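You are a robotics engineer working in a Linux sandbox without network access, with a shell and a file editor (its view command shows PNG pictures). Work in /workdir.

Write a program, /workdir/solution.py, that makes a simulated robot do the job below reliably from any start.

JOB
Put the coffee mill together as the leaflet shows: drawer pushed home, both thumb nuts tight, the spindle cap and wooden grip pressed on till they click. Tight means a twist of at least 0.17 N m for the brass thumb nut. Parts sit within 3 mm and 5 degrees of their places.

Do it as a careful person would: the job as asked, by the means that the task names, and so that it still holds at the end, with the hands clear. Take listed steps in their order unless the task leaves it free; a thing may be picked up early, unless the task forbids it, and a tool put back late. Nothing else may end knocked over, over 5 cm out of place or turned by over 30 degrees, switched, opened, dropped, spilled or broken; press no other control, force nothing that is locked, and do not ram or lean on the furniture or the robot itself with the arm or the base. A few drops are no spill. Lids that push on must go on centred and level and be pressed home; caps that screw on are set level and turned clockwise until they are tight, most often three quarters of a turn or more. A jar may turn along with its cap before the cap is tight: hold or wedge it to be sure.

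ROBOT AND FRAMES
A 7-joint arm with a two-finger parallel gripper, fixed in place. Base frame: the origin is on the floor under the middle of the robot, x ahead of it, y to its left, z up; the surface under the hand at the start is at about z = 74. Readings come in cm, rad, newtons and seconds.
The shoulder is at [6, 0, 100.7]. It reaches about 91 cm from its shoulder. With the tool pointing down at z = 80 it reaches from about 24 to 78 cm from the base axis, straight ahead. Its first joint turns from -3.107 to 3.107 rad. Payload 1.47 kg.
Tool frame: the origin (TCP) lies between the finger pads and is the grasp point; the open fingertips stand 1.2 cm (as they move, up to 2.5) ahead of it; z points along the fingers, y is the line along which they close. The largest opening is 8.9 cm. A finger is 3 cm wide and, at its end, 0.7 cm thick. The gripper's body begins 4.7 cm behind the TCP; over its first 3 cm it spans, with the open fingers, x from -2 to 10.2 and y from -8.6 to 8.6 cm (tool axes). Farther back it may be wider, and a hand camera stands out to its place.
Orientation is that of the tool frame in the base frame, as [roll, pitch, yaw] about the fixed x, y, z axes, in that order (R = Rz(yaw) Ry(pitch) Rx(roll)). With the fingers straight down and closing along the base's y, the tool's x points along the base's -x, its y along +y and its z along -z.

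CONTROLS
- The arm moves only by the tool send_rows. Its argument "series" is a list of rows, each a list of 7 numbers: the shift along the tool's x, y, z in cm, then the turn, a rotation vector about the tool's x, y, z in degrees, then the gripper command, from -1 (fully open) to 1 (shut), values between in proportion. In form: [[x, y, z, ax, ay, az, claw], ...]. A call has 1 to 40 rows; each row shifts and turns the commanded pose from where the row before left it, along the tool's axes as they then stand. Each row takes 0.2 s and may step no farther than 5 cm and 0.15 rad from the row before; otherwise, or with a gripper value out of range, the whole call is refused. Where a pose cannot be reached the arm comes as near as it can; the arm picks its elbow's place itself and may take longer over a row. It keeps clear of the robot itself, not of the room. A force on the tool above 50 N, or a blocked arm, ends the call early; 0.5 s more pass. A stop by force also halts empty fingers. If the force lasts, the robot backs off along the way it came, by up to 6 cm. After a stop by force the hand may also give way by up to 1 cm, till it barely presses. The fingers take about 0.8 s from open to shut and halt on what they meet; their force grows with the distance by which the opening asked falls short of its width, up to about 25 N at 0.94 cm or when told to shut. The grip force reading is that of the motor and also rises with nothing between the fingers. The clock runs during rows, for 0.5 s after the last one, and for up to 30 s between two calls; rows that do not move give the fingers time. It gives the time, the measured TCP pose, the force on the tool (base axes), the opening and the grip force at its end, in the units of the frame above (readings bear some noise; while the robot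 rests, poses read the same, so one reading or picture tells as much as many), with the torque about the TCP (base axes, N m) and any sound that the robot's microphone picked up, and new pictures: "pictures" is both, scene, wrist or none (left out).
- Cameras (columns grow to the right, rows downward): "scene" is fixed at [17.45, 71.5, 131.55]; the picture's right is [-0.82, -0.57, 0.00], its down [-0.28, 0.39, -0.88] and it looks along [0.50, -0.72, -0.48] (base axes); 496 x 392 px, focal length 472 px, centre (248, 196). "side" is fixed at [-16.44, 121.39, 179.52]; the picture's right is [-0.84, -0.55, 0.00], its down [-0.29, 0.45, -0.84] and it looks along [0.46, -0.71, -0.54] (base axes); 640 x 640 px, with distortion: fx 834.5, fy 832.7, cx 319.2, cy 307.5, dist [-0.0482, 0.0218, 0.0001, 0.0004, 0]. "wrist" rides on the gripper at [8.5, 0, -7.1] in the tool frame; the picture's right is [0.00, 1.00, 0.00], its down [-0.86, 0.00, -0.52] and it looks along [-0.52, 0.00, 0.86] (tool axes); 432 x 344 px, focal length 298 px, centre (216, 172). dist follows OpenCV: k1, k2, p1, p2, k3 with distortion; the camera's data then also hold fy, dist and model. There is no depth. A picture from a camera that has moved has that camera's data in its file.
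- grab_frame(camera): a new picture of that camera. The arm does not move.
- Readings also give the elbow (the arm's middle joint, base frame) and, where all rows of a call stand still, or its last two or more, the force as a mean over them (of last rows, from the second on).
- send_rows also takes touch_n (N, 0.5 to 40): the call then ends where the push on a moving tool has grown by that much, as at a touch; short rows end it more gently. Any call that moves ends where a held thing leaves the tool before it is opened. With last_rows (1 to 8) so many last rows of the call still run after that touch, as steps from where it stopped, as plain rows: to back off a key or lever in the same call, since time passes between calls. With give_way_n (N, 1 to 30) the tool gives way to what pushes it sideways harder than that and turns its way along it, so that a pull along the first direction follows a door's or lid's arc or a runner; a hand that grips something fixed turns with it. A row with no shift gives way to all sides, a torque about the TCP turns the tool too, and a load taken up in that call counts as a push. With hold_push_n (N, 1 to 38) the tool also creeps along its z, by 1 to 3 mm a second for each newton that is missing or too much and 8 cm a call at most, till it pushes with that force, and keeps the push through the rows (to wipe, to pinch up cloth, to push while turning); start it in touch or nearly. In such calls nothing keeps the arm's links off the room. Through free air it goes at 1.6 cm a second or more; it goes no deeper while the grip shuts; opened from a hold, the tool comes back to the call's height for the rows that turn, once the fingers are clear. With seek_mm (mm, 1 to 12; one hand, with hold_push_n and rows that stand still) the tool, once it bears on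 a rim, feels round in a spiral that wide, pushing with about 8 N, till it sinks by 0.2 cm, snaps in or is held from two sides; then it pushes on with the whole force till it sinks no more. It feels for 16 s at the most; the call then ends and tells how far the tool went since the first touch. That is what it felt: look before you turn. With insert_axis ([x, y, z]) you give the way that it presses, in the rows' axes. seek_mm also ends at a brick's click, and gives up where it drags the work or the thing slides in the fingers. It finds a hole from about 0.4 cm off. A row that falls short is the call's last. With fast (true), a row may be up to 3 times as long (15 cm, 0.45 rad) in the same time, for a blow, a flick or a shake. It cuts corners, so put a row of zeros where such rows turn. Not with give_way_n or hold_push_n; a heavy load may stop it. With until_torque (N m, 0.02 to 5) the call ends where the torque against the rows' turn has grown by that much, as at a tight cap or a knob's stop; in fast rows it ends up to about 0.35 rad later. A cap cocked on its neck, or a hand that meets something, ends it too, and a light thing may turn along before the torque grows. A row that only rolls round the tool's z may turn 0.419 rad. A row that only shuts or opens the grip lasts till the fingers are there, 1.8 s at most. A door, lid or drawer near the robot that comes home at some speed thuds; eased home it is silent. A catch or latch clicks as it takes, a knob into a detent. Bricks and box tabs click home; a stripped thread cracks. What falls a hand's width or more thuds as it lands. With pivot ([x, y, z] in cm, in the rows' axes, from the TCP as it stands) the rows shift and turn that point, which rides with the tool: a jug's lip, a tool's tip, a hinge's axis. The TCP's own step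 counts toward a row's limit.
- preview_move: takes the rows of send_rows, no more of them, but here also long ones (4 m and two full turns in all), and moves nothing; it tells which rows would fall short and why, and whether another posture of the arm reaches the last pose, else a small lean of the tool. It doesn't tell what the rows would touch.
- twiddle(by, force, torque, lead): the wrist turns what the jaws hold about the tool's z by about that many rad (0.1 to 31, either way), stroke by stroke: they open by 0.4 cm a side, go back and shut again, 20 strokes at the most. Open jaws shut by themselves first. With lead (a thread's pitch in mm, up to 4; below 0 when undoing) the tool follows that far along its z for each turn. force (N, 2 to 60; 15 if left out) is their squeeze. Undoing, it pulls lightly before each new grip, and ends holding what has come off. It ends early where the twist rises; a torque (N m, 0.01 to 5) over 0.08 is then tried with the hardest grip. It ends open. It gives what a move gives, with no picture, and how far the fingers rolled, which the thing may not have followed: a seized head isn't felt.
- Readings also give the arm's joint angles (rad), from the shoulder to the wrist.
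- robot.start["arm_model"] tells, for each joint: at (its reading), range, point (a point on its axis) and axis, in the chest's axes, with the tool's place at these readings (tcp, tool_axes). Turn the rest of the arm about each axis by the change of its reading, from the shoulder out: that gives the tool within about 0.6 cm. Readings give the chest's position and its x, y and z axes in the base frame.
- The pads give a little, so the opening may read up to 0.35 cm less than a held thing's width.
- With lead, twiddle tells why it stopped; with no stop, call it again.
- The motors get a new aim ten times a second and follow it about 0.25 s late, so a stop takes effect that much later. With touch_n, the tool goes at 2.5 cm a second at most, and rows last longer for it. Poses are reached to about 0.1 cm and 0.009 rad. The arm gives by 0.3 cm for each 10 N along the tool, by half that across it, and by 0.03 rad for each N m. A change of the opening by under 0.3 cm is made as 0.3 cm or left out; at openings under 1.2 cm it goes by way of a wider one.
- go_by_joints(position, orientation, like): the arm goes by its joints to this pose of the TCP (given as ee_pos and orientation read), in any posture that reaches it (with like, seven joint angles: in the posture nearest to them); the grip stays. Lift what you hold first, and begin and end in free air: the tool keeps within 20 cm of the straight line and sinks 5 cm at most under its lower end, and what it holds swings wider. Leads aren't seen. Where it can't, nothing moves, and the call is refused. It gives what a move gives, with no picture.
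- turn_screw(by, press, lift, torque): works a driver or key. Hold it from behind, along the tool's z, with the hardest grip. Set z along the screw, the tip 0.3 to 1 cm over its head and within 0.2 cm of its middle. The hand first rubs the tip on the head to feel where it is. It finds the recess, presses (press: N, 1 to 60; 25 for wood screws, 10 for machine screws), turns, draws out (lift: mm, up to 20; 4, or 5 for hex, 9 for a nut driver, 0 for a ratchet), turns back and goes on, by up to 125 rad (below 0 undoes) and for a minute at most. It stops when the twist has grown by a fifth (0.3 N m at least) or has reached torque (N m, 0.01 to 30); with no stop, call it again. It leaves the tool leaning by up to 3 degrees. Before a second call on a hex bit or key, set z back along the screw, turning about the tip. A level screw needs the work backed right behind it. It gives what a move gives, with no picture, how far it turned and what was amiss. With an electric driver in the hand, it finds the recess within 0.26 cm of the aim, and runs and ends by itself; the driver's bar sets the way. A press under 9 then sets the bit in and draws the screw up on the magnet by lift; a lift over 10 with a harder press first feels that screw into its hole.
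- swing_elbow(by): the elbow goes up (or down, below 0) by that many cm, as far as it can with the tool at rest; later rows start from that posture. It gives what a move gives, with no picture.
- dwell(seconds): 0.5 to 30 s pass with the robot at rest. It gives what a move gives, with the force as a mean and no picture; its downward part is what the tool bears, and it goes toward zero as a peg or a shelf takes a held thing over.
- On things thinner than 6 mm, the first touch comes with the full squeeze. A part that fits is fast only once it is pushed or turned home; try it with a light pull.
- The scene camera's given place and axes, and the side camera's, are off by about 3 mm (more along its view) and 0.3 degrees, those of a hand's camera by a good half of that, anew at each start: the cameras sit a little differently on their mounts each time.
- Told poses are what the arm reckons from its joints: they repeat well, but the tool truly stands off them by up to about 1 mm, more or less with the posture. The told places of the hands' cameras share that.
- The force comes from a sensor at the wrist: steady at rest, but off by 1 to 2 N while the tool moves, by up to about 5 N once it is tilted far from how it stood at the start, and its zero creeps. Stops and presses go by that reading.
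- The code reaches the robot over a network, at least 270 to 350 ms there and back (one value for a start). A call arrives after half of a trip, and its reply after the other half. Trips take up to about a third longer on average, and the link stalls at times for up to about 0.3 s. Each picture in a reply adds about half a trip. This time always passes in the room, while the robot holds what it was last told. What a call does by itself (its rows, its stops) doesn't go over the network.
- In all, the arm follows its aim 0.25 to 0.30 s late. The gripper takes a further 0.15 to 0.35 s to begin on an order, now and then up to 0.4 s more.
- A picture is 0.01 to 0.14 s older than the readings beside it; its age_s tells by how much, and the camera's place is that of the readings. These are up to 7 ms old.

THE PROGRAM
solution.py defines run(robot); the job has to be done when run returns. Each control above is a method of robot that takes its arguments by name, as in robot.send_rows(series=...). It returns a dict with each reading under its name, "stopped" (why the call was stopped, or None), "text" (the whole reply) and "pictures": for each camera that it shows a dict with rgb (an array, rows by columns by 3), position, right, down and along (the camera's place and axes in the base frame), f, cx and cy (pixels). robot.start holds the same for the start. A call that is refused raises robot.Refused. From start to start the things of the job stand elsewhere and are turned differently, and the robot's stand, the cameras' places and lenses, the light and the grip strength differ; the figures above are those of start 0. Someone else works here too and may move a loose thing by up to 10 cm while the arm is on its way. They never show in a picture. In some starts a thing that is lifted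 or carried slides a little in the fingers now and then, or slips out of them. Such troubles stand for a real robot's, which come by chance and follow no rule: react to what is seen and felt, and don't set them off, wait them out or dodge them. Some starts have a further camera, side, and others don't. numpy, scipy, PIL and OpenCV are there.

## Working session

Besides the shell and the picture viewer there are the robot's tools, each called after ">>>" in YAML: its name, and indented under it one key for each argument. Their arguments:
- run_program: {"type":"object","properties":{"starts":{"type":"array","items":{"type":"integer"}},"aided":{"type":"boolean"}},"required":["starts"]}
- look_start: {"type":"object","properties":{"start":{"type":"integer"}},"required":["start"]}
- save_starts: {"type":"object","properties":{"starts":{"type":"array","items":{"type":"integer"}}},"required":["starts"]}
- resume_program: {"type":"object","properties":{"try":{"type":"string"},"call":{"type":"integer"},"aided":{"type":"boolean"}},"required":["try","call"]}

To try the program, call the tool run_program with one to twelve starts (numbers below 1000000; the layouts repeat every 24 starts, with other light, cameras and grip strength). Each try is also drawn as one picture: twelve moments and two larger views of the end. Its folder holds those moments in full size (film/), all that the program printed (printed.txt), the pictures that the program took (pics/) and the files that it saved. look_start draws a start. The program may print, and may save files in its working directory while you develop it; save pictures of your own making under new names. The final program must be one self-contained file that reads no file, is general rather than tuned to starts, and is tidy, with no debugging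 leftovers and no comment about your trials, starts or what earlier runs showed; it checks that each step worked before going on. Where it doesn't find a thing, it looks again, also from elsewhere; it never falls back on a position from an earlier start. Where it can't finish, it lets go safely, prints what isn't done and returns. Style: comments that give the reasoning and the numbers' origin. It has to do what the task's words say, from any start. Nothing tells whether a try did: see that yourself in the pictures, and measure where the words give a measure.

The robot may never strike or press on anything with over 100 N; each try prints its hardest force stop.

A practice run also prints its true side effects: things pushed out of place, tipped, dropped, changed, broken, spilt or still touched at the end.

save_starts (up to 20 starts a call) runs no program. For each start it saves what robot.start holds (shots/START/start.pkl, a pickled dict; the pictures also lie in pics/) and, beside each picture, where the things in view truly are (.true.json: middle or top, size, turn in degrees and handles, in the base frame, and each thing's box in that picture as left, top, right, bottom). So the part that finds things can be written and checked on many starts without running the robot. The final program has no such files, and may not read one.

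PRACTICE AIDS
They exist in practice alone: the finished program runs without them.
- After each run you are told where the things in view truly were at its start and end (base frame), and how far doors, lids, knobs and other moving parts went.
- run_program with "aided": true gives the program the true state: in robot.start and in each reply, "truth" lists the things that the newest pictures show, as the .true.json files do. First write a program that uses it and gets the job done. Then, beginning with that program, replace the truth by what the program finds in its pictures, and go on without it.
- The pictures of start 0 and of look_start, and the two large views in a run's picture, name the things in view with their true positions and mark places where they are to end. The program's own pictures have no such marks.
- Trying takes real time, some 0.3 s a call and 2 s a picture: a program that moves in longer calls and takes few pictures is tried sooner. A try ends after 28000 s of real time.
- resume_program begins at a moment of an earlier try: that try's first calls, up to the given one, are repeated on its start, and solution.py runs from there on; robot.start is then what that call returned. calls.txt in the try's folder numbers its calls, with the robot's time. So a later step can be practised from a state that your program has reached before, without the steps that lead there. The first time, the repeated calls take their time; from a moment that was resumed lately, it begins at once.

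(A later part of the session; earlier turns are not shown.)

```bash
cd /workdir && cat src/c_shapes.py src/d_view.py
```

```text
# ---------------------------------------------------------------- solid models

def box(x0, x1, y0, y1):
    return np.array([[x0, y0], [x1, y0], [x1, y1], [x0, y1]], float)


def arc(radius, x=0.0, y=0.0, start=0.0, end=352.5, count=48):
    angles = np.radians(np.linspace(start, end, count))
    return np.c_[x + radius * np.cos(angles), y + radius * np.sin(angles)]


def tube(inner, outer, top, foot=0.0):
    return box(inner, outer, foot, top)


def around(loop, spacing):
    """Walk round an anticlockwise loop.  Gives its corners with the outward
    normals before and after them, and evenly spread points with their normal."""
    sides = np.roll(loop, -1, 0) - loop
    normals = unit(sides[:, ::-1] * [1, -1])
    ends = np.cumsum(length(sides))
    count = max(12, int(ends[-1] / spacing))
    along = (np.arange(count) + 0.5) * ends[-1] / count
    side = np.searchsorted(ends, along)
    points = loop[side] + sides[side] - unit(sides[side]) * (ends[side] - along)[:, None]
    return (loop, np.roll(normals, 1, 0), normals), (points, normals[side])


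class Solid:
    """A flat outline with holes, either drawn along z between two heights or,
    without heights, turned round z.  Loops run anticlockwise.  A dark solid
    takes up room but shows no edges."""

    def __init__(self, outline, heights=None, holes=(), at=np.eye(4), dark=False):
        self.loops = [np.array(outline, float)] + [hole[::-1] for hole in holes]
        self.heights, self.at, self.back, self.dark = heights, at, inverse(at), dark
        low, high = self.loops[0].min(0), self.loops[0].max(0)
        if heights:
            self.bounds = np.array([[*low, heights[0]], [*high, heights[1]]])
        else:
            self.bounds = np.array([[-high[0], -high[0], low[1]], [high[0], high[0], high[1]]])
        self.middle = carry(at, self.bounds.mean(0))
        self.radius = length(self.bounds[1] - self.bounds[0]) / 2
        self.cell = max(0.02, (high - low).max() / 400)
        self.corner = low - 1.5
        self.cells = np.ceil((high - low + 3) / self.cell).astype(int)

    @cached_property
    def table(self):
        """The signed distance to the outline on a fine grid."""
        mask = np.zeros(self.cells[::-1], np.uint8)
        drawn = [[loop for loop in self.loops]] + ([] if self.heights else [[self.loops[0] * [-1, 1]]])
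        for loops in drawn:     # a turned outline is mirrored, so that its axis is no surface
            cv2.fillPoly(mask, [np.int32((loop - self.corner) / self.cell * 16) for loop in loops], 1, shift=4)
        outside, inside = (cv2.distanceTransform(m, cv2.DIST_L2, 0) for m in (1 - mask, mask))
        return np.where(mask, 1 - inside, outside) * np.float32(self.cell)

    def distance(self, points):
        """Signed distance of points that are given in the solid's own frame."""
        x, y, z = points[..., 0], points[..., 1], points[..., 2]
        u, v = (x, y) if self.heights else (np.hypot(x, y), z)
        u, v = (u - self.corner[0]) / self.cell, (v - self.corner[1]) / self.cell
        i, j = np.clip(u, 0, self.cells[0] - 1), np.clip(v, 0, self.cells[1] - 1)
        flat = self.table[(j + 0.5).astype(int), (i + 0.5).astype(int)] + np.hypot(u - i, v - j) * self.cell
        if not self.heights:
            return flat
        beyond = np.maximum(self.heights[0] - z, z - self.heights[1])
        return np.where((flat > 0) & (beyond > 0), np.hypot(flat, beyond), np.maximum(flat, beyond))

    def blocks(self, points, eye):
        """Which lines from points to an eye pass through the solid."""
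        points, eye = carry(self.back, points), carry(self.back, eye)
        rays = unit(eye - points) + 1e-9
        cuts = (self.bounds[:, None] - points) / rays
        enter = np.maximum(cuts.min(0).max(1), 0.2)
        leave = np.minimum(cuts.max(0).min(1), length(eye - points))
        hit = leave > enter
        if hit.any():
            enter, inside = enter[hit, None], (leave - enter)[hit, None]
            along = enter + inside * np.linspace(0.03, 0.97, int(np.clip(inside.max() / 0.2, 4, 32)))
            hit[hit] = self.distance(points[hit, None] + along[..., None] * rays[hit, None]).min(1) < -0.015
        return hit

    def edges(self, spacing):
        """Bits of edge: place, direction and the normals of the two faces that
        meet there.  Round faces count as many narrow flat ones."""
        bits = []

        def add(*vectors):
            bits.append(np.stack(np.broadcast_arrays(*vectors), -2).reshape(-1, 4, 3))

        def level(flat, z):
            return np.c_[flat, np.full(len(flat), z)]

        def spun(flat, angles):
            r, z = np.moveaxis(np.atleast_2d(flat)[:, None], -1, 0)
            return np.stack(np.broadcast_arrays(r * np.cos(angles), r * np.sin(angles), z), -1)

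        for loop in self.loops:
            (corners, before, after), (points, normals) = around(loop, spacing)
            if self.heights:
                for z, face in zip(self.heights, (-Z, Z)):
                    add(level(points, z), np.cross(Z, level(normals, 0)), level(normals, 0), face)
                for z in np.arange(self.heights[0] + spacing / 2, self.heights[1], spacing):
                    add(level(corners, z), Z, level(before, 0), level(after, 0))
                continue
            for corner, a, b in zip(corners, before, after):
                if corner[0] > 0:
                    angles = np.linspace(0, 2 * np.pi, max(12, int(6.3 * corner[0] / spacing)), False)
                    add(spun(corner, angles), spun([1, 0], angles + np.pi / 2), spun(a, angles), spun(b, angles))
            keep = (points[:, 0] > 0.01) & (np.abs(normals[:, 0]) > 0.05)
            points, normals, angles = points[keep], normals[keep], np.radians(np.arange(0, 360, 10))
            add(spun(points, angles), spun(normals[:, ::-1] * [-1, 1], angles),
                spun(normals, angles - np.radians(5)), spun(normals, angles + np.radians(5)))
        bits = np.concatenate(bits) @ self.at[:3, :3].T
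        bits[:, 0] += self.at[:3, 3]
        return bits


class Shape:
    """Solids that move as one."""

    def __init__(self, *solids):
        self.solids = solids
        corners = np.concatenate([carry(s.at, list(itertools.product(*s.bounds.T))) for s in solids])
        self.bounds = np.array([corners.min(0), corners.max(0)])
        self.middle = self.bounds.mean(0)
        self.size = (self.bounds[1] - self.bounds[0]).max() / 2
        self.radius = length(corners - self.middle).max()
        self.spacing = float(np.clip(self.size / 16, 0.14, 0.4))

    def distance(self, points):
        return np.min([s.distance(carry(s.back, points)) for s in self.solids], 0)

    @cached_property
    def edges(self):
        """The bits of edge that lie on the surface, and which of them are creases.
        A ring of points round a crease is far from half buried."""
        bits = np.concatenate([solid.edges(self.spacing) for solid in self.solids if not solid.dark])
        ring = arc(0.12, start=11.25, end=348.75, count=16)
        buried = (self.distance(bits[:, None, 0] + ring[:, :1] * bits[:, None, 2] + ring[:, 1:] * np.cross(
            bits[:, 1], bits[:, 2])[:, None]) < 0).mean(1)
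        sharp = angle_between(bits[:, 2], bits[:, 3]) > 35
        keep = (buried < 0.85) & ~(sharp & (np.abs(buried - 0.5) < 0.05))
        bevelled = sharp & (buried < 0.45)      # a bevel of 0.5 mm moves the edge that shows inward
        bits[bevelled, 0] -= 0.02 * (bits[bevelled, 2] + bits[bevelled, 3])
        return bits[keep], sharp[keep], buried[keep] > 0.55

    @cached_property
    def skin(self):
        """Points spread over the surface, one to each cell of a grid."""
        points = self.edges[0][:, 0]
        return points[np.unique(np.round(points / (3 * self.spacing)), axis=0, return_index=True)[1]]

    @cached_property
    def core(self):
        """Points inside: whichever way it is seen, their pixels show this shape."""
        points = np.random.default_rng(0).uniform(*self.bounds, (4000, 3))
        return points[self.distance(points) < -0.04][:120]


def lathe(*outline):
    return Shape(Solid(outline))


@lru_cache(maxsize=32)
def fingers(opening, grow=0.0):
    """Both fingers as the wrist camera sees them, made larger by `grow`."""
    tip = finger_reach(opening) + grow
    outline = np.array([[-grow, tip], [-grow, tip - 9], [3.0 + grow, tip - 9],
                        [1.2 + grow, tip - 4.3], [0.7 + grow, tip]]) + [opening / 2, 0]
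    upright = turn(Z, 90) @ turn(X, 90)
    return Shape(*(Solid(outline, (-1.4 - grow, 1.4 + grow), at=turn(Z, side) @ upright) for side in (0, 180)))


def post(x, y, radius, top, foot=0.0, dark=False):
    return Solid(tube(0, radius, top, foot), at=shift(x, y), dark=dark)


# The models' sizes were measured in close pictures and between the fingers.  A
# part's frame has its origin under its axis, z up as it sits in the mill.  The
# mill's x points to the right as seen from its front, and its y to the back.
STUD = 6.8                      # the studs stand this far to either side of the spindle
BOLT = [(0, 9), (0.3, 9), (0.3, 14.2), (0.35, 14.3), (0.35, 15.7), (0.2, 15.9), (0, 15.9)]
MILL = Shape(
    Solid(box(-8.8, 8.8, -8.25, 7.75), (0, 1.15)),
    Solid([(-7.8, -6.5), (-4.8, -6.5), (-4.8, 5.3), (4.8, 5.3), (4.8, -6.5), (7.8, -6.5),
           (7.8, 6.5), (-7.8, 6.5)], (1.15, 5.4)),
    Solid(box(-7.8, 7.8, -6.5, 6.5), (5.4, 9.0), holes=[arc(2.6)]),
    Solid(tube(2.3, 4.3, 9.3, 9.0)),
    Solid([(1.7, 5.5), (2.9, 5.5), (2.9, 9.1), (2.3, 9.1), (2.3, 7.8), (1.7, 7.8)], dark=True),
    Solid(tube(0.52, 0.82, 7.6, 6.0)),
    Solid(BOLT, at=shift(STUD)), Solid(BOLT, at=shift(-STUD)))
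DRAWER = Shape(
    Solid(box(-4.62, 4.62, 0, 11.3), (0, 0.4)),
    Solid([(-4.62, 0), (-4.14, 0), (-4.14, 10.82), (4.14, 10.82), (4.14, 0), (4.62, 0),
           (4.62, 11.3), (-4.62, 11.3)], (0.4, 4.0)),
    Solid(box(-5.4, 5.4, -1, 0), (0.05, 4.8)),
    Solid([(0, 0), (0.5, 0), (0.5, 1.2), (1.0, 1.2), (1.0, 2.0), (0.6, 2.2), (0, 2.2)],
          at=shift(0, -1, 2.4) @ turn(X, 90)))
BURR = lathe(*tube(1.52, 2.1, 2.6))
SPINDLE = Shape(
    Solid([(0, 0), (0.4, 0), (0.4, 1.45), (1.0, 1.45), (1.3, 1.8), (0.9, 4.35), (0.4, 4.35), (0.4, 10.4),
           (0.3, 10.4), (0.3, 13.15), (0.2, 13.3), (0, 13.3)]),
    Solid(arc(0.4, start=30, end=330, count=6), (10.4, 12.0)))
SPINDLE_END = lathe((0, 9), (0.38, 9), (0.38, 12), (0.3, 12), (0.3, 13.15), (0.2, 13.3), (0, 13.3))
SPRING = lathe(*tube(0.54, 0.82, 1.95))
COLLAR = lathe(*tube(0.46, 1.1, 0.8))
PILLAR = lathe(*tube(0.37, 0.8, 4.7))
HOPPER = lathe((2.15, 0), (2.65, 0), (2.65, 1.1), (3.4, 1.35), (4.15, 1.8), (4.8, 2.4), (5.28, 3.2), (5.57, 4.22),
               (5.22, 4.22), (4.85, 3.2), (4.4, 2.5), (3.8, 1.9), (3.1, 1.45), (2.15, 1.12))
BRIDGE = Shape(Solid(box(-8, 8, -1.1, 1.1), (0, 0.8), holes=[arc(0.73), arc(0.38, STUD), arc(0.38, -STUD)]))
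BUSH = lathe((0.42, 0), (0.65, 0), (0.65, 0.8), (1.2, 0.8), (1.2, 1.5), (0.42, 1.5))
NUT = lathe((0.33, 0), (0.7, 0), (0.7, 0.4), (1.22, 0.4), (1.22, 1.4), (0.33, 1.4))
KNOB = 3.3                      # from the middle of a lid's round edge to its knob
LID = Shape(
    Solid(arc(5.55, 0, 0, 12.4, 167.6, 24), (0.4, 0.72)),
    Solid(arc(5.0, 0, 0, 13.8, 166.2, 24), (0, 0.4)),
    Solid([(0, 0.7), (0.7, 0.7), (0.7, 2.0), (0.5, 2.27), (0, 2.27)], at=shift(0, KNOB)))
WHEEL = lathe(*tube(0.5, 2.0, 0.8))
WASHER = lathe(*tube(0.5, 1.4, 0.4))
THROW = 8.5                     # from the crank's hub to its pin
CRANK_END = Shape(Solid([(0, 0), (0.8, 0), (0.8, 1.3), (0.32, 1.3), (0.32, 3.05), (0.2, 3.2), (0, 3.2)], at=shift(THROW)))
CRANK = Shape(Solid(tube(0.38, 1.2, 1.36)), Solid(box(1.0, THROW - 0.5, -0.57, 0.57), (0.55, 1.2)), *CRANK_END.solids)
CAP = lathe((0.33, 0), (0.9, 0), (0.9, 1.2), (0.68, 1.5), (0.36, 1.73), (0, 1.8), (0, 1.2), (0.33, 1.2))
GRIP = lathe((0.36, 0), (0.95, 0), (0.95, 1.55), (1.38, 2.2), (1.42, 2.8), (1.38, 3.4), (1.0, 3.9), (0.6, 4.0),
             (0, 4.0), (0, 2.4), (0.36, 2.4))

# The parts are laid out on two green boards; the left one has pegs, pedestals
# and two rails.  Green on green shows no edges to speak of.
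BOARD = 0.8
SLAB = Solid(np.concatenate([arc(0.8, x * 14.7, y * 12.7, a, a + 90, 5) for x, y, a in
                             ((1, 1, 0), (-1, 1, 90), (-1, -1, 180), (1, -1, 270))]), (0, BOARD))
LEFT_BOARD = Shape(
    SLAB, Solid(tube(0.45, 0.95, 2.2), at=shift(6, -10.5), dark=True),
    post(-0.5, -6.5, 0.7, 1.4, dark=True), post(-7, -8, 1.0, 1.4, dark=True),
    *(post(x, y, 0.32, 1.9, dark=True) for x, y in ((-0.5, 10.5), (-0.5, 5), (-0.5, -1), (-6.5, -1), (-0.5, -6.5), (-7, -8))),
    *(Solid(box(-14.6, -10.4, y - 0.4, y + 0.4), (0, 1.6), dark=True) for y in (-3.5, 3.5)))
RIGHT_BOARD = Shape(SLAB, post(-11.5, 9, 0.8, 1.5, dark=True), post(-11.5, 9, 0.32, 1.85, dark=True))
# The leaflet is an A3 sheet that leans back at 60 degrees on a stand behind the right board.
LEAFLET = Shape(Solid([(-0.2, 0), (18.5, 0), (15.6, 27.2)], (-21.2, 21.2), at=turn(X, 90)))


# ---------------------------------------------------------------- pictures

class Thing:
    """A shape at a pose; the pose is None while nobody knows where it is."""

    def __init__(self, shape, pose=None):
        self.shape, self.pose = shape, pose

    @property
    def middle(self):
        return carry(self.pose, self.shape.middle)

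    def distance(self, points):
        return self.shape.distance(carry(inverse(self.pose), points))


def told_camera(picture):
    pose = shift(*picture["position"])
    pose[:3, :3] = Rotation.from_matrix(
        np.transpose([picture["right"], picture["down"], picture["along"]])).as_matrix()
    return pose


class Lens:
    """Where the wrist camera is told to sit on the hand, by how much it is off,
    and how it renders the table's colour."""

    def __init__(self, picture, tool):
        self.mount = inverse(tool) @ told_camera(picture)
        self.error = np.eye(4)
        self.table_tint = np.zeros(3)


class View:
    """One picture of the wrist camera, with its sharp edges."""

    BINS = 8                    # edge directions that the coarse search tells apart
    TWIST = 2.5                 # an edge that is 23 degrees askew counts as 2 px away

    def __init__(self, picture, lens, opening):
        self.rgb, self.lens, self.opening = picture["rgb"], lens, opening
        self.told = told_camera(picture)
        self.focal = picture["f"]
        self.centre = np.array([picture["cx"], picture["cy"]]) - 0.5
        self.size = np.array(self.rgb.shape[1::-1])
        self.tool = self.told @ inverse(lens.mount)

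    @property
    def camera(self):
        return self.told @ self.lens.error

    def project(self, points):
        """Pixels of points, and their depths."""
        camera = self.camera
        local = (points - camera[:3, 3]) @ camera[:3, :3]
        depth = np.maximum(local[..., 2], 1e-3)
        return self.centre + self.focal * local[..., :2] / depth[..., None], depth

    def across(self, points, directions):
        """For bits of edge: the unit normal in the picture, and by how many
        pixels they move along it for a shift by 1 cm along x, y and z."""
        camera = self.camera
        sight = points - camera[:3, 3]
        plane = np.cross(sight, directions)
        local = plane @ camera[:3, :2]
        scale = np.maximum(length(local), 1e-9)[..., None]
        return local / scale, plane / scale * self.focal / (sight @ camera[:3, 2])[..., None]

    def framed(self, pixels):
        return ((pixels > 3) & (pixels < self.size - 4)).all(-1)

    @cached_property
    def open_area(self):
        """The pixels that the fingers leave free, less the picture's rim."""
        mask = np.pad(np.ones(self.size[::-1] - 2, np.uint8), 1)
        for finger in fingers(round(self.opening, 1), 0.15).solids:
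            corners = np.array([(*c, z) for c in finger.loops[0] for z in finger.heights])
            pixels = self.project(carry(self.tool @ finger.at, corners))[0]
            cv2.fillConvexPoly(mask, cv2.convexHull(np.int32(np.clip(pixels, -9000, 9000))), 0)
        return mask.astype(bool)

    def area_beside(self, things):
        """The open pixels that are well clear of these things."""
        free = self.open_area.astype(np.uint8)
        for thing in things:
            pixels, depth = self.project(carry(thing.pose, thing.shape.skin))
            if depth.max() > 5:
                hull = cv2.convexHull(np.int32(pixels[depth > 5]))
                cv2.polylines(cv2.fillConvexPoly(free, hull, 0), [hull], True, 0, 4)
        return free.astype(bool)

    def pick(self, image, pixels):
        u, v = np.moveaxis(np.clip(pixels + 0.5, 0, self.size - 1).astype(int), -1, 0)
        return image[v, u]

    def shows(self, points):
        pixels = self.project(points)[0]
        return self.framed(pixels) & self.pick(self.open_area, pixels)

    def on_level(self, pixels, z):
        """The points at a height that pixels show."""
        camera = self.camera
        rays = np.c_[(pixels - self.centre) / self.focal, np.ones(len(pixels))] @ camera[:3, :3].T
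        return camera[:3, 3] + rays * (z - camera[2, 3]) / np.minimum(rays[:, 2:], -0.05)

    def tint(self, pixels):
        """Colours as the logarithms of red to green, of blue to green and of the
        brightness, less those of the table: the camera's cast and gain drop out."""
        red, green, blue = np.moveaxis(np.log(self.pick(self.rgb, pixels) + 8.0), -1, 0)
        return np.stack([red - green, blue - green, (red + green + blue) / 3], -1) - self.lens.table_tint

    def change(self, earlier):
        """How much each pixel differs from a picture taken earlier from the same place.
        Noise and shifting light stay under 0.1; a thing that wasn't there gives 1."""
        pixels = np.dstack(np.meshgrid(*map(np.arange, self.size))).reshape(-1, 2)
        there = np.float32(earlier.project(self.on_level(pixels, TABLE))[0]).reshape(*self.size[::-1], 2)
        warped = cv2.remap(earlier.rgb, there, None, cv2.INTER_LINEAR, borderMode=cv2.BORDER_REPLICATE)
        now, then = (np.log(cv2.GaussianBlur(np.float32(rgb), (0, 0), 1.5) + 8) for rgb in (self.rgb, warped))
        return np.minimum(length(now - then - np.median(now - then, (0, 1))) / 0.25, 1) ** 2

    @cached_property
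    def edges(self):
        """Sharp edges to a fraction of a pixel, with their unit normals.  Shadows
        and the table's grain are soft, so they fail the test for a narrow peak."""
        smooth = cv2.GaussianBlur(self.rgb.astype(np.float32), (0, 0), 0.7)
        dx, dy = (cv2.Scharr(smooth, -1, *order, scale=1 / 32) for order in ((1, 0), (0, 1)))
        xx, xy, yy = ((a * b).mean(2) for a, b in ((dx, dx), (dx, dy), (dy, dy)))
        angle = np.arctan2(2 * xy, xx - yy) / 2
        strength = np.sqrt((xx + yy + np.hypot(xx - yy, 2 * xy)) / 2)
        v, u = np.nonzero(strength > max(2.0, 2.5 * np.median(strength)))
        pixels, peak = np.c_[u, v], strength[v, u]
        normals = np.c_[np.cos(angle[v, u]), np.sin(angle[v, u])]
        far_back, back, front, far_front = (ndimage.map_coordinates(
            strength, (pixels + step * normals).T[::-1], order=1, mode="nearest") for step in (-2.5, -1, 1, 2.5))
        keep = (peak >= back) & (peak > front) & (np.minimum(far_back, far_front) < 0.55 * peak)
        offset = (back - front)[keep] / (2 * (back + front - 2 * peak)[keep])
        return pixels[keep] + offset[:, None] * normals[keep], normals[keep]

    def keyed(self, pixels, normals):
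        """Pixels with two more coordinates for the edge's direction, whichever side is dark."""
        x, y = normals.T
        return np.c_[pixels, self.TWIST * (x * x - y * y), self.TWIST * 2 * x * y]

    @cached_property
    def tree(self):
        return cKDTree(self.keyed(*self.edges))

    def bin_of(self, normals):
        return np.arctan2(normals[..., 1], normals[..., 0]) / np.pi * self.BINS

    @cached_property
    def gaps(self):
        """For each direction, the distance to the next such edge in quarter pixels."""
        pixels, normals = self.edges
        maps = np.ones((self.BINS, *self.size[::-1]), np.uint8)
        for number, plane in enumerate(maps):
            u, v = np.clip(pixels + 0.5, 0, self.size - 1).astype(int)[
                np.abs(wrap(self.bin_of(normals) - number, self.BINS)) < 0.9].T
            plane[v, u] = 0
            plane[:] = np.minimum(4 * cv2.distanceTransform(plane, cv2.DIST_L2, 3), 255)
        return maps

    def outline(self, thing, others=(), held=False):
        """The numbers of a thing's bits of edge that should show in this picture."""
        bits = thing.shape.edges[0]
        numbers = np.nonzero(facing(thing.shape, carry(inverse(thing.pose), self.camera[:3, 3])))[0]
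        points = carry(thing.pose, bits[numbers, 0])
        if held:                # it lies between the fingers, not behind them
            others = [*others, Thing(fingers(round(self.opening, 1)), self.tool)]
        numbers = numbers[self.framed(self.project(points)[0]) if held else self.shows(points)]
        points = carry(thing.pose, bits[numbers, 0] + 0.04 * (bits[numbers, 2] + bits[numbers, 3]))
        return numbers[~hidden(points, self.camera[:3, 3], [thing, *others])]

    def sweep(self, shape, pose, offsets, held=False):
        """A quick and rough score for a shape at a pose, shifted by each of many offsets."""
        camera = self.camera
        bits = shape.edges[0][facing(shape, carry(inverse(pose), camera[:3, 3]))]
        bits = bits[::len(bits) // 80 + 1]
        points = carry(pose, bits[:, 0])
        bins = np.round(self.bin_of(self.across(points, bits[:, 1] @ pose[:3, :3].T)[0])).astype(int) % self.BINS
        local = np.float32(camera[:3, :3].T @ (points - camera[:3, 3]).T)[:, :, None] + np.float32(
            camera[:3, :3].T @ offsets.T)[:, None]
        scale = np.float32(self.focal) / np.maximum(local[2], 1e-3)
        u, v = (np.clip(local[k] * scale + np.float32(self.centre[k] + 0.5), 0, self.size[k] - 1).astype(int)
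                for k in (0, 1))
        gaps = self.gaps[bins[:, None], v, u] / (4 * scale)
        shown = self.open_area[v, u] | held & (v > 0) & (v < self.size[1] - 1)
        return np.where(shown, 1 / (1 + (gaps / 0.18) ** 2), 0.25).mean(0)     # an edge 1.8 mm off counts half

    def overlap(self, points, motion, span):
        """For each of some bits of edge, how many of them fall on the same spot of the same line."""
        pixels, normals = self.project(points)[0], unit(motion @ self.camera[:3, :2])
        across, along = (pixels @ way.T - np.sum(pixels * way, 1) for way in (normals, normals[:, ::-1] * [1, -1]))
        shares = np.exp(-(across / 2) ** 2) * np.maximum(0, 1 - np.abs(along) / (span[:, None] + 1e-6))
        return np.maximum(1, np.sum(shares * (np.abs(normals @ normals.T) > 0.9), 0))

    def match(self, thing, numbers, reach):
        """Pair bits of a thing's edge with the picture's edges.  Gives their places,
        their motion as in `across`, the pixels by which they miss, and their length in pixels."""
        bits = thing.shape.edges[0][numbers]
        points, directions = carry(thing.pose, bits[:, 0]), bits[:, 1] @ thing.pose[:3, :3].T
        pixels = self.project(points)[0]
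        normals, motion = self.across(points, directions)
        _, found = self.tree.query(self.keyed(pixels, normals), distance_upper_bound=np.hypot(reach, 2.2))
        lost = found == self.tree.n
        miss = np.sum((self.edges[0][np.where(lost, 0, found)] - pixels) * normals, 1)
        span = length(self.project(points + thing.shape.spacing * directions)[0] - pixels)
        return points, motion, np.where(lost, 99.0, miss), span


def hidden(points, eye, things):
    """Which points lie behind one of the things."""
    behind = np.zeros(len(points), bool)
    if not len(points):
        return behind
    middle = points.mean(0)
    spread, sight = length(points - middle).max(), eye - middle

    def in_line(centre, radius):
        along = np.clip((centre - middle) @ sight / (sight @ sight), 0, 1)
        return length(middle + along * sight - centre) < radius + spread * (1 - along) + 0.5

    for thing in things:
        if in_line(thing.middle, thing.shape.radius):
            back = inverse(thing.pose)
            for solid in thing.shape.solids:
                if in_line(carry(thing.pose, solid.middle), solid.radius):
                    behind |= solid.blocks(carry(back, points), carry(back, eye))
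    return behind


def facing(shape, eye):
    """Which bits of edge show toward an eye: creases with a face turned to it
    (both faces, in a hollow), and the outlines of round faces."""
    bits, sharp, hollow = shape.edges
    first, second = (np.einsum("nk,...nk->...n", bits[:, face], eye[..., None, :] - bits[:, 0]) > 0 for face in (2, 3))
    return np.where(sharp, first | second, (first != second) & ~hollow)


def weights(miss, span, reach):
    """Tukey's weights; each 4 px of edge count as one reading that is good to half a pixel."""
    return np.clip(1 - (miss / reach) ** 2, 0, 1) ** 2 * span


LOOSE = (3, 3, 3, 60, 60, 60)   # how far a pose may be off: cm along x, y, z and degrees round them
STANDING = (3, 3, 0.001, 0.001, 0.001, 60)


def fit(thing, views, others=(), doubt=LOOSE, axes=np.eye(4), reaches=(5, 3, 2, 1.5), held=False, pivot=None):
    """Move a thing till its edges lie on those in the pictures, and give its
    score.  `doubt` tells how far its present pose may be off, along `axes`."""
    frame = np.kron(np.eye(2), axes[:3, :3])
    prior = frame @ np.diag(np.r_[doubt[:3], np.radians(doubt[3:])] ** -2.0) @ frame.T
    pivot = thing.shape.middle if pivot is None else pivot
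    gone = np.zeros(6)
    for number, reach in enumerate(reaches):
        if number % 2 == 0:
            shown = [view.outline(thing, others, held) for view in views]
        for _ in range(3):
            about = carry(thing.pose, pivot)
            matrix, pull = prior.copy(), -prior @ gone
            for view, numbers in zip(views, shown):
                points, motion, miss, span = view.match(thing, numbers, reach)
                slope = np.c_[motion, np.cross(points - about, motion)]
                weighted = slope.T * weights(miss, span, reach) / max(1, reach / 1.5) ** 2
                matrix += weighted @ slope
                pull += weighted @ miss
            step = np.linalg.solve(matrix, pull)
            thing.pose = nudge(step, about) @ thing.pose
            gone += step
    return score(thing, views, others, held)


def evidence(thing, views, others=(), held=False):
    """How many pixels of a thing's visible edges the pictures show within about a pixel,
    and how many there are.  Little visible edge proves little: 10 px more count as missed."""
    found, total = 0.0, 10.0
    for view in views:
        points, motion, miss, span = view.match(thing, view.outline(thing, others, held), 2.5)
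        if held:                # else a plate would always seem to fit best edge-on
            span = span / view.overlap(points, motion, span)
        found += np.sum(span * np.exp(-(miss / 1.2) ** 2))
        total += span.sum()
    return found, total


def score(thing, views, others=(), held=False):
    return np.divide(*evidence(thing, views, others, held))


def calibrate(lens, views, things, others=()):
    """Find how the camera sits on its mount, together with the poses of large
    things that stand flat on the table and show from many sides.  The task puts
    the mount's error at about 2 mm and 0.2 degrees."""
    doubt = np.r_[[0.2] * 3, np.radians([0.2] * 3), np.tile([3, 3, 0.001, 1e-5, 1e-5, 1], len(things))]
    gone = np.zeros(len(doubt))
    gone[:6] = np.r_[lens.error[:3, 3], rotation_vector(lens.error)]
    shown = [(view, number, view.outline(thing, [t for t in others if t is not thing]))
             for view in views for number, thing in enumerate(things)]
    for reach in (6, 5, 4, 3, 3, 2, 2, 1.5, 1.5):
        matrix, pull = np.diag(doubt ** -2.0), -gone / doubt ** 2
        for view, number, numbers in shown:
            points, motion, miss, span = view.match(things[number], numbers, reach)
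            camera = view.camera
            slope = np.zeros((len(points), len(doubt)))
            slope[:, :6] = -np.c_[motion @ camera[:3, :3], np.cross(points - camera[:3, 3], motion) @ camera[:3, :3]]
            slope[:, 6 + 6 * number:12 + 6 * number] = np.c_[motion, np.cross(points - things[number].middle, motion)]
            # The edges of one picture share the arm's error, so together they count for less.
            weighted = slope.T * weights(miss, span, reach) / 20
            matrix += weighted @ slope
            pull += weighted @ miss
        step = np.linalg.solve(matrix, pull)
        gone += step
        lens.error = lens.error @ nudge(step[:6])
        for thing, own in zip(things, step[6:].reshape(-1, 6)):
            thing.pose = nudge(own, thing.middle) @ thing.pose
```

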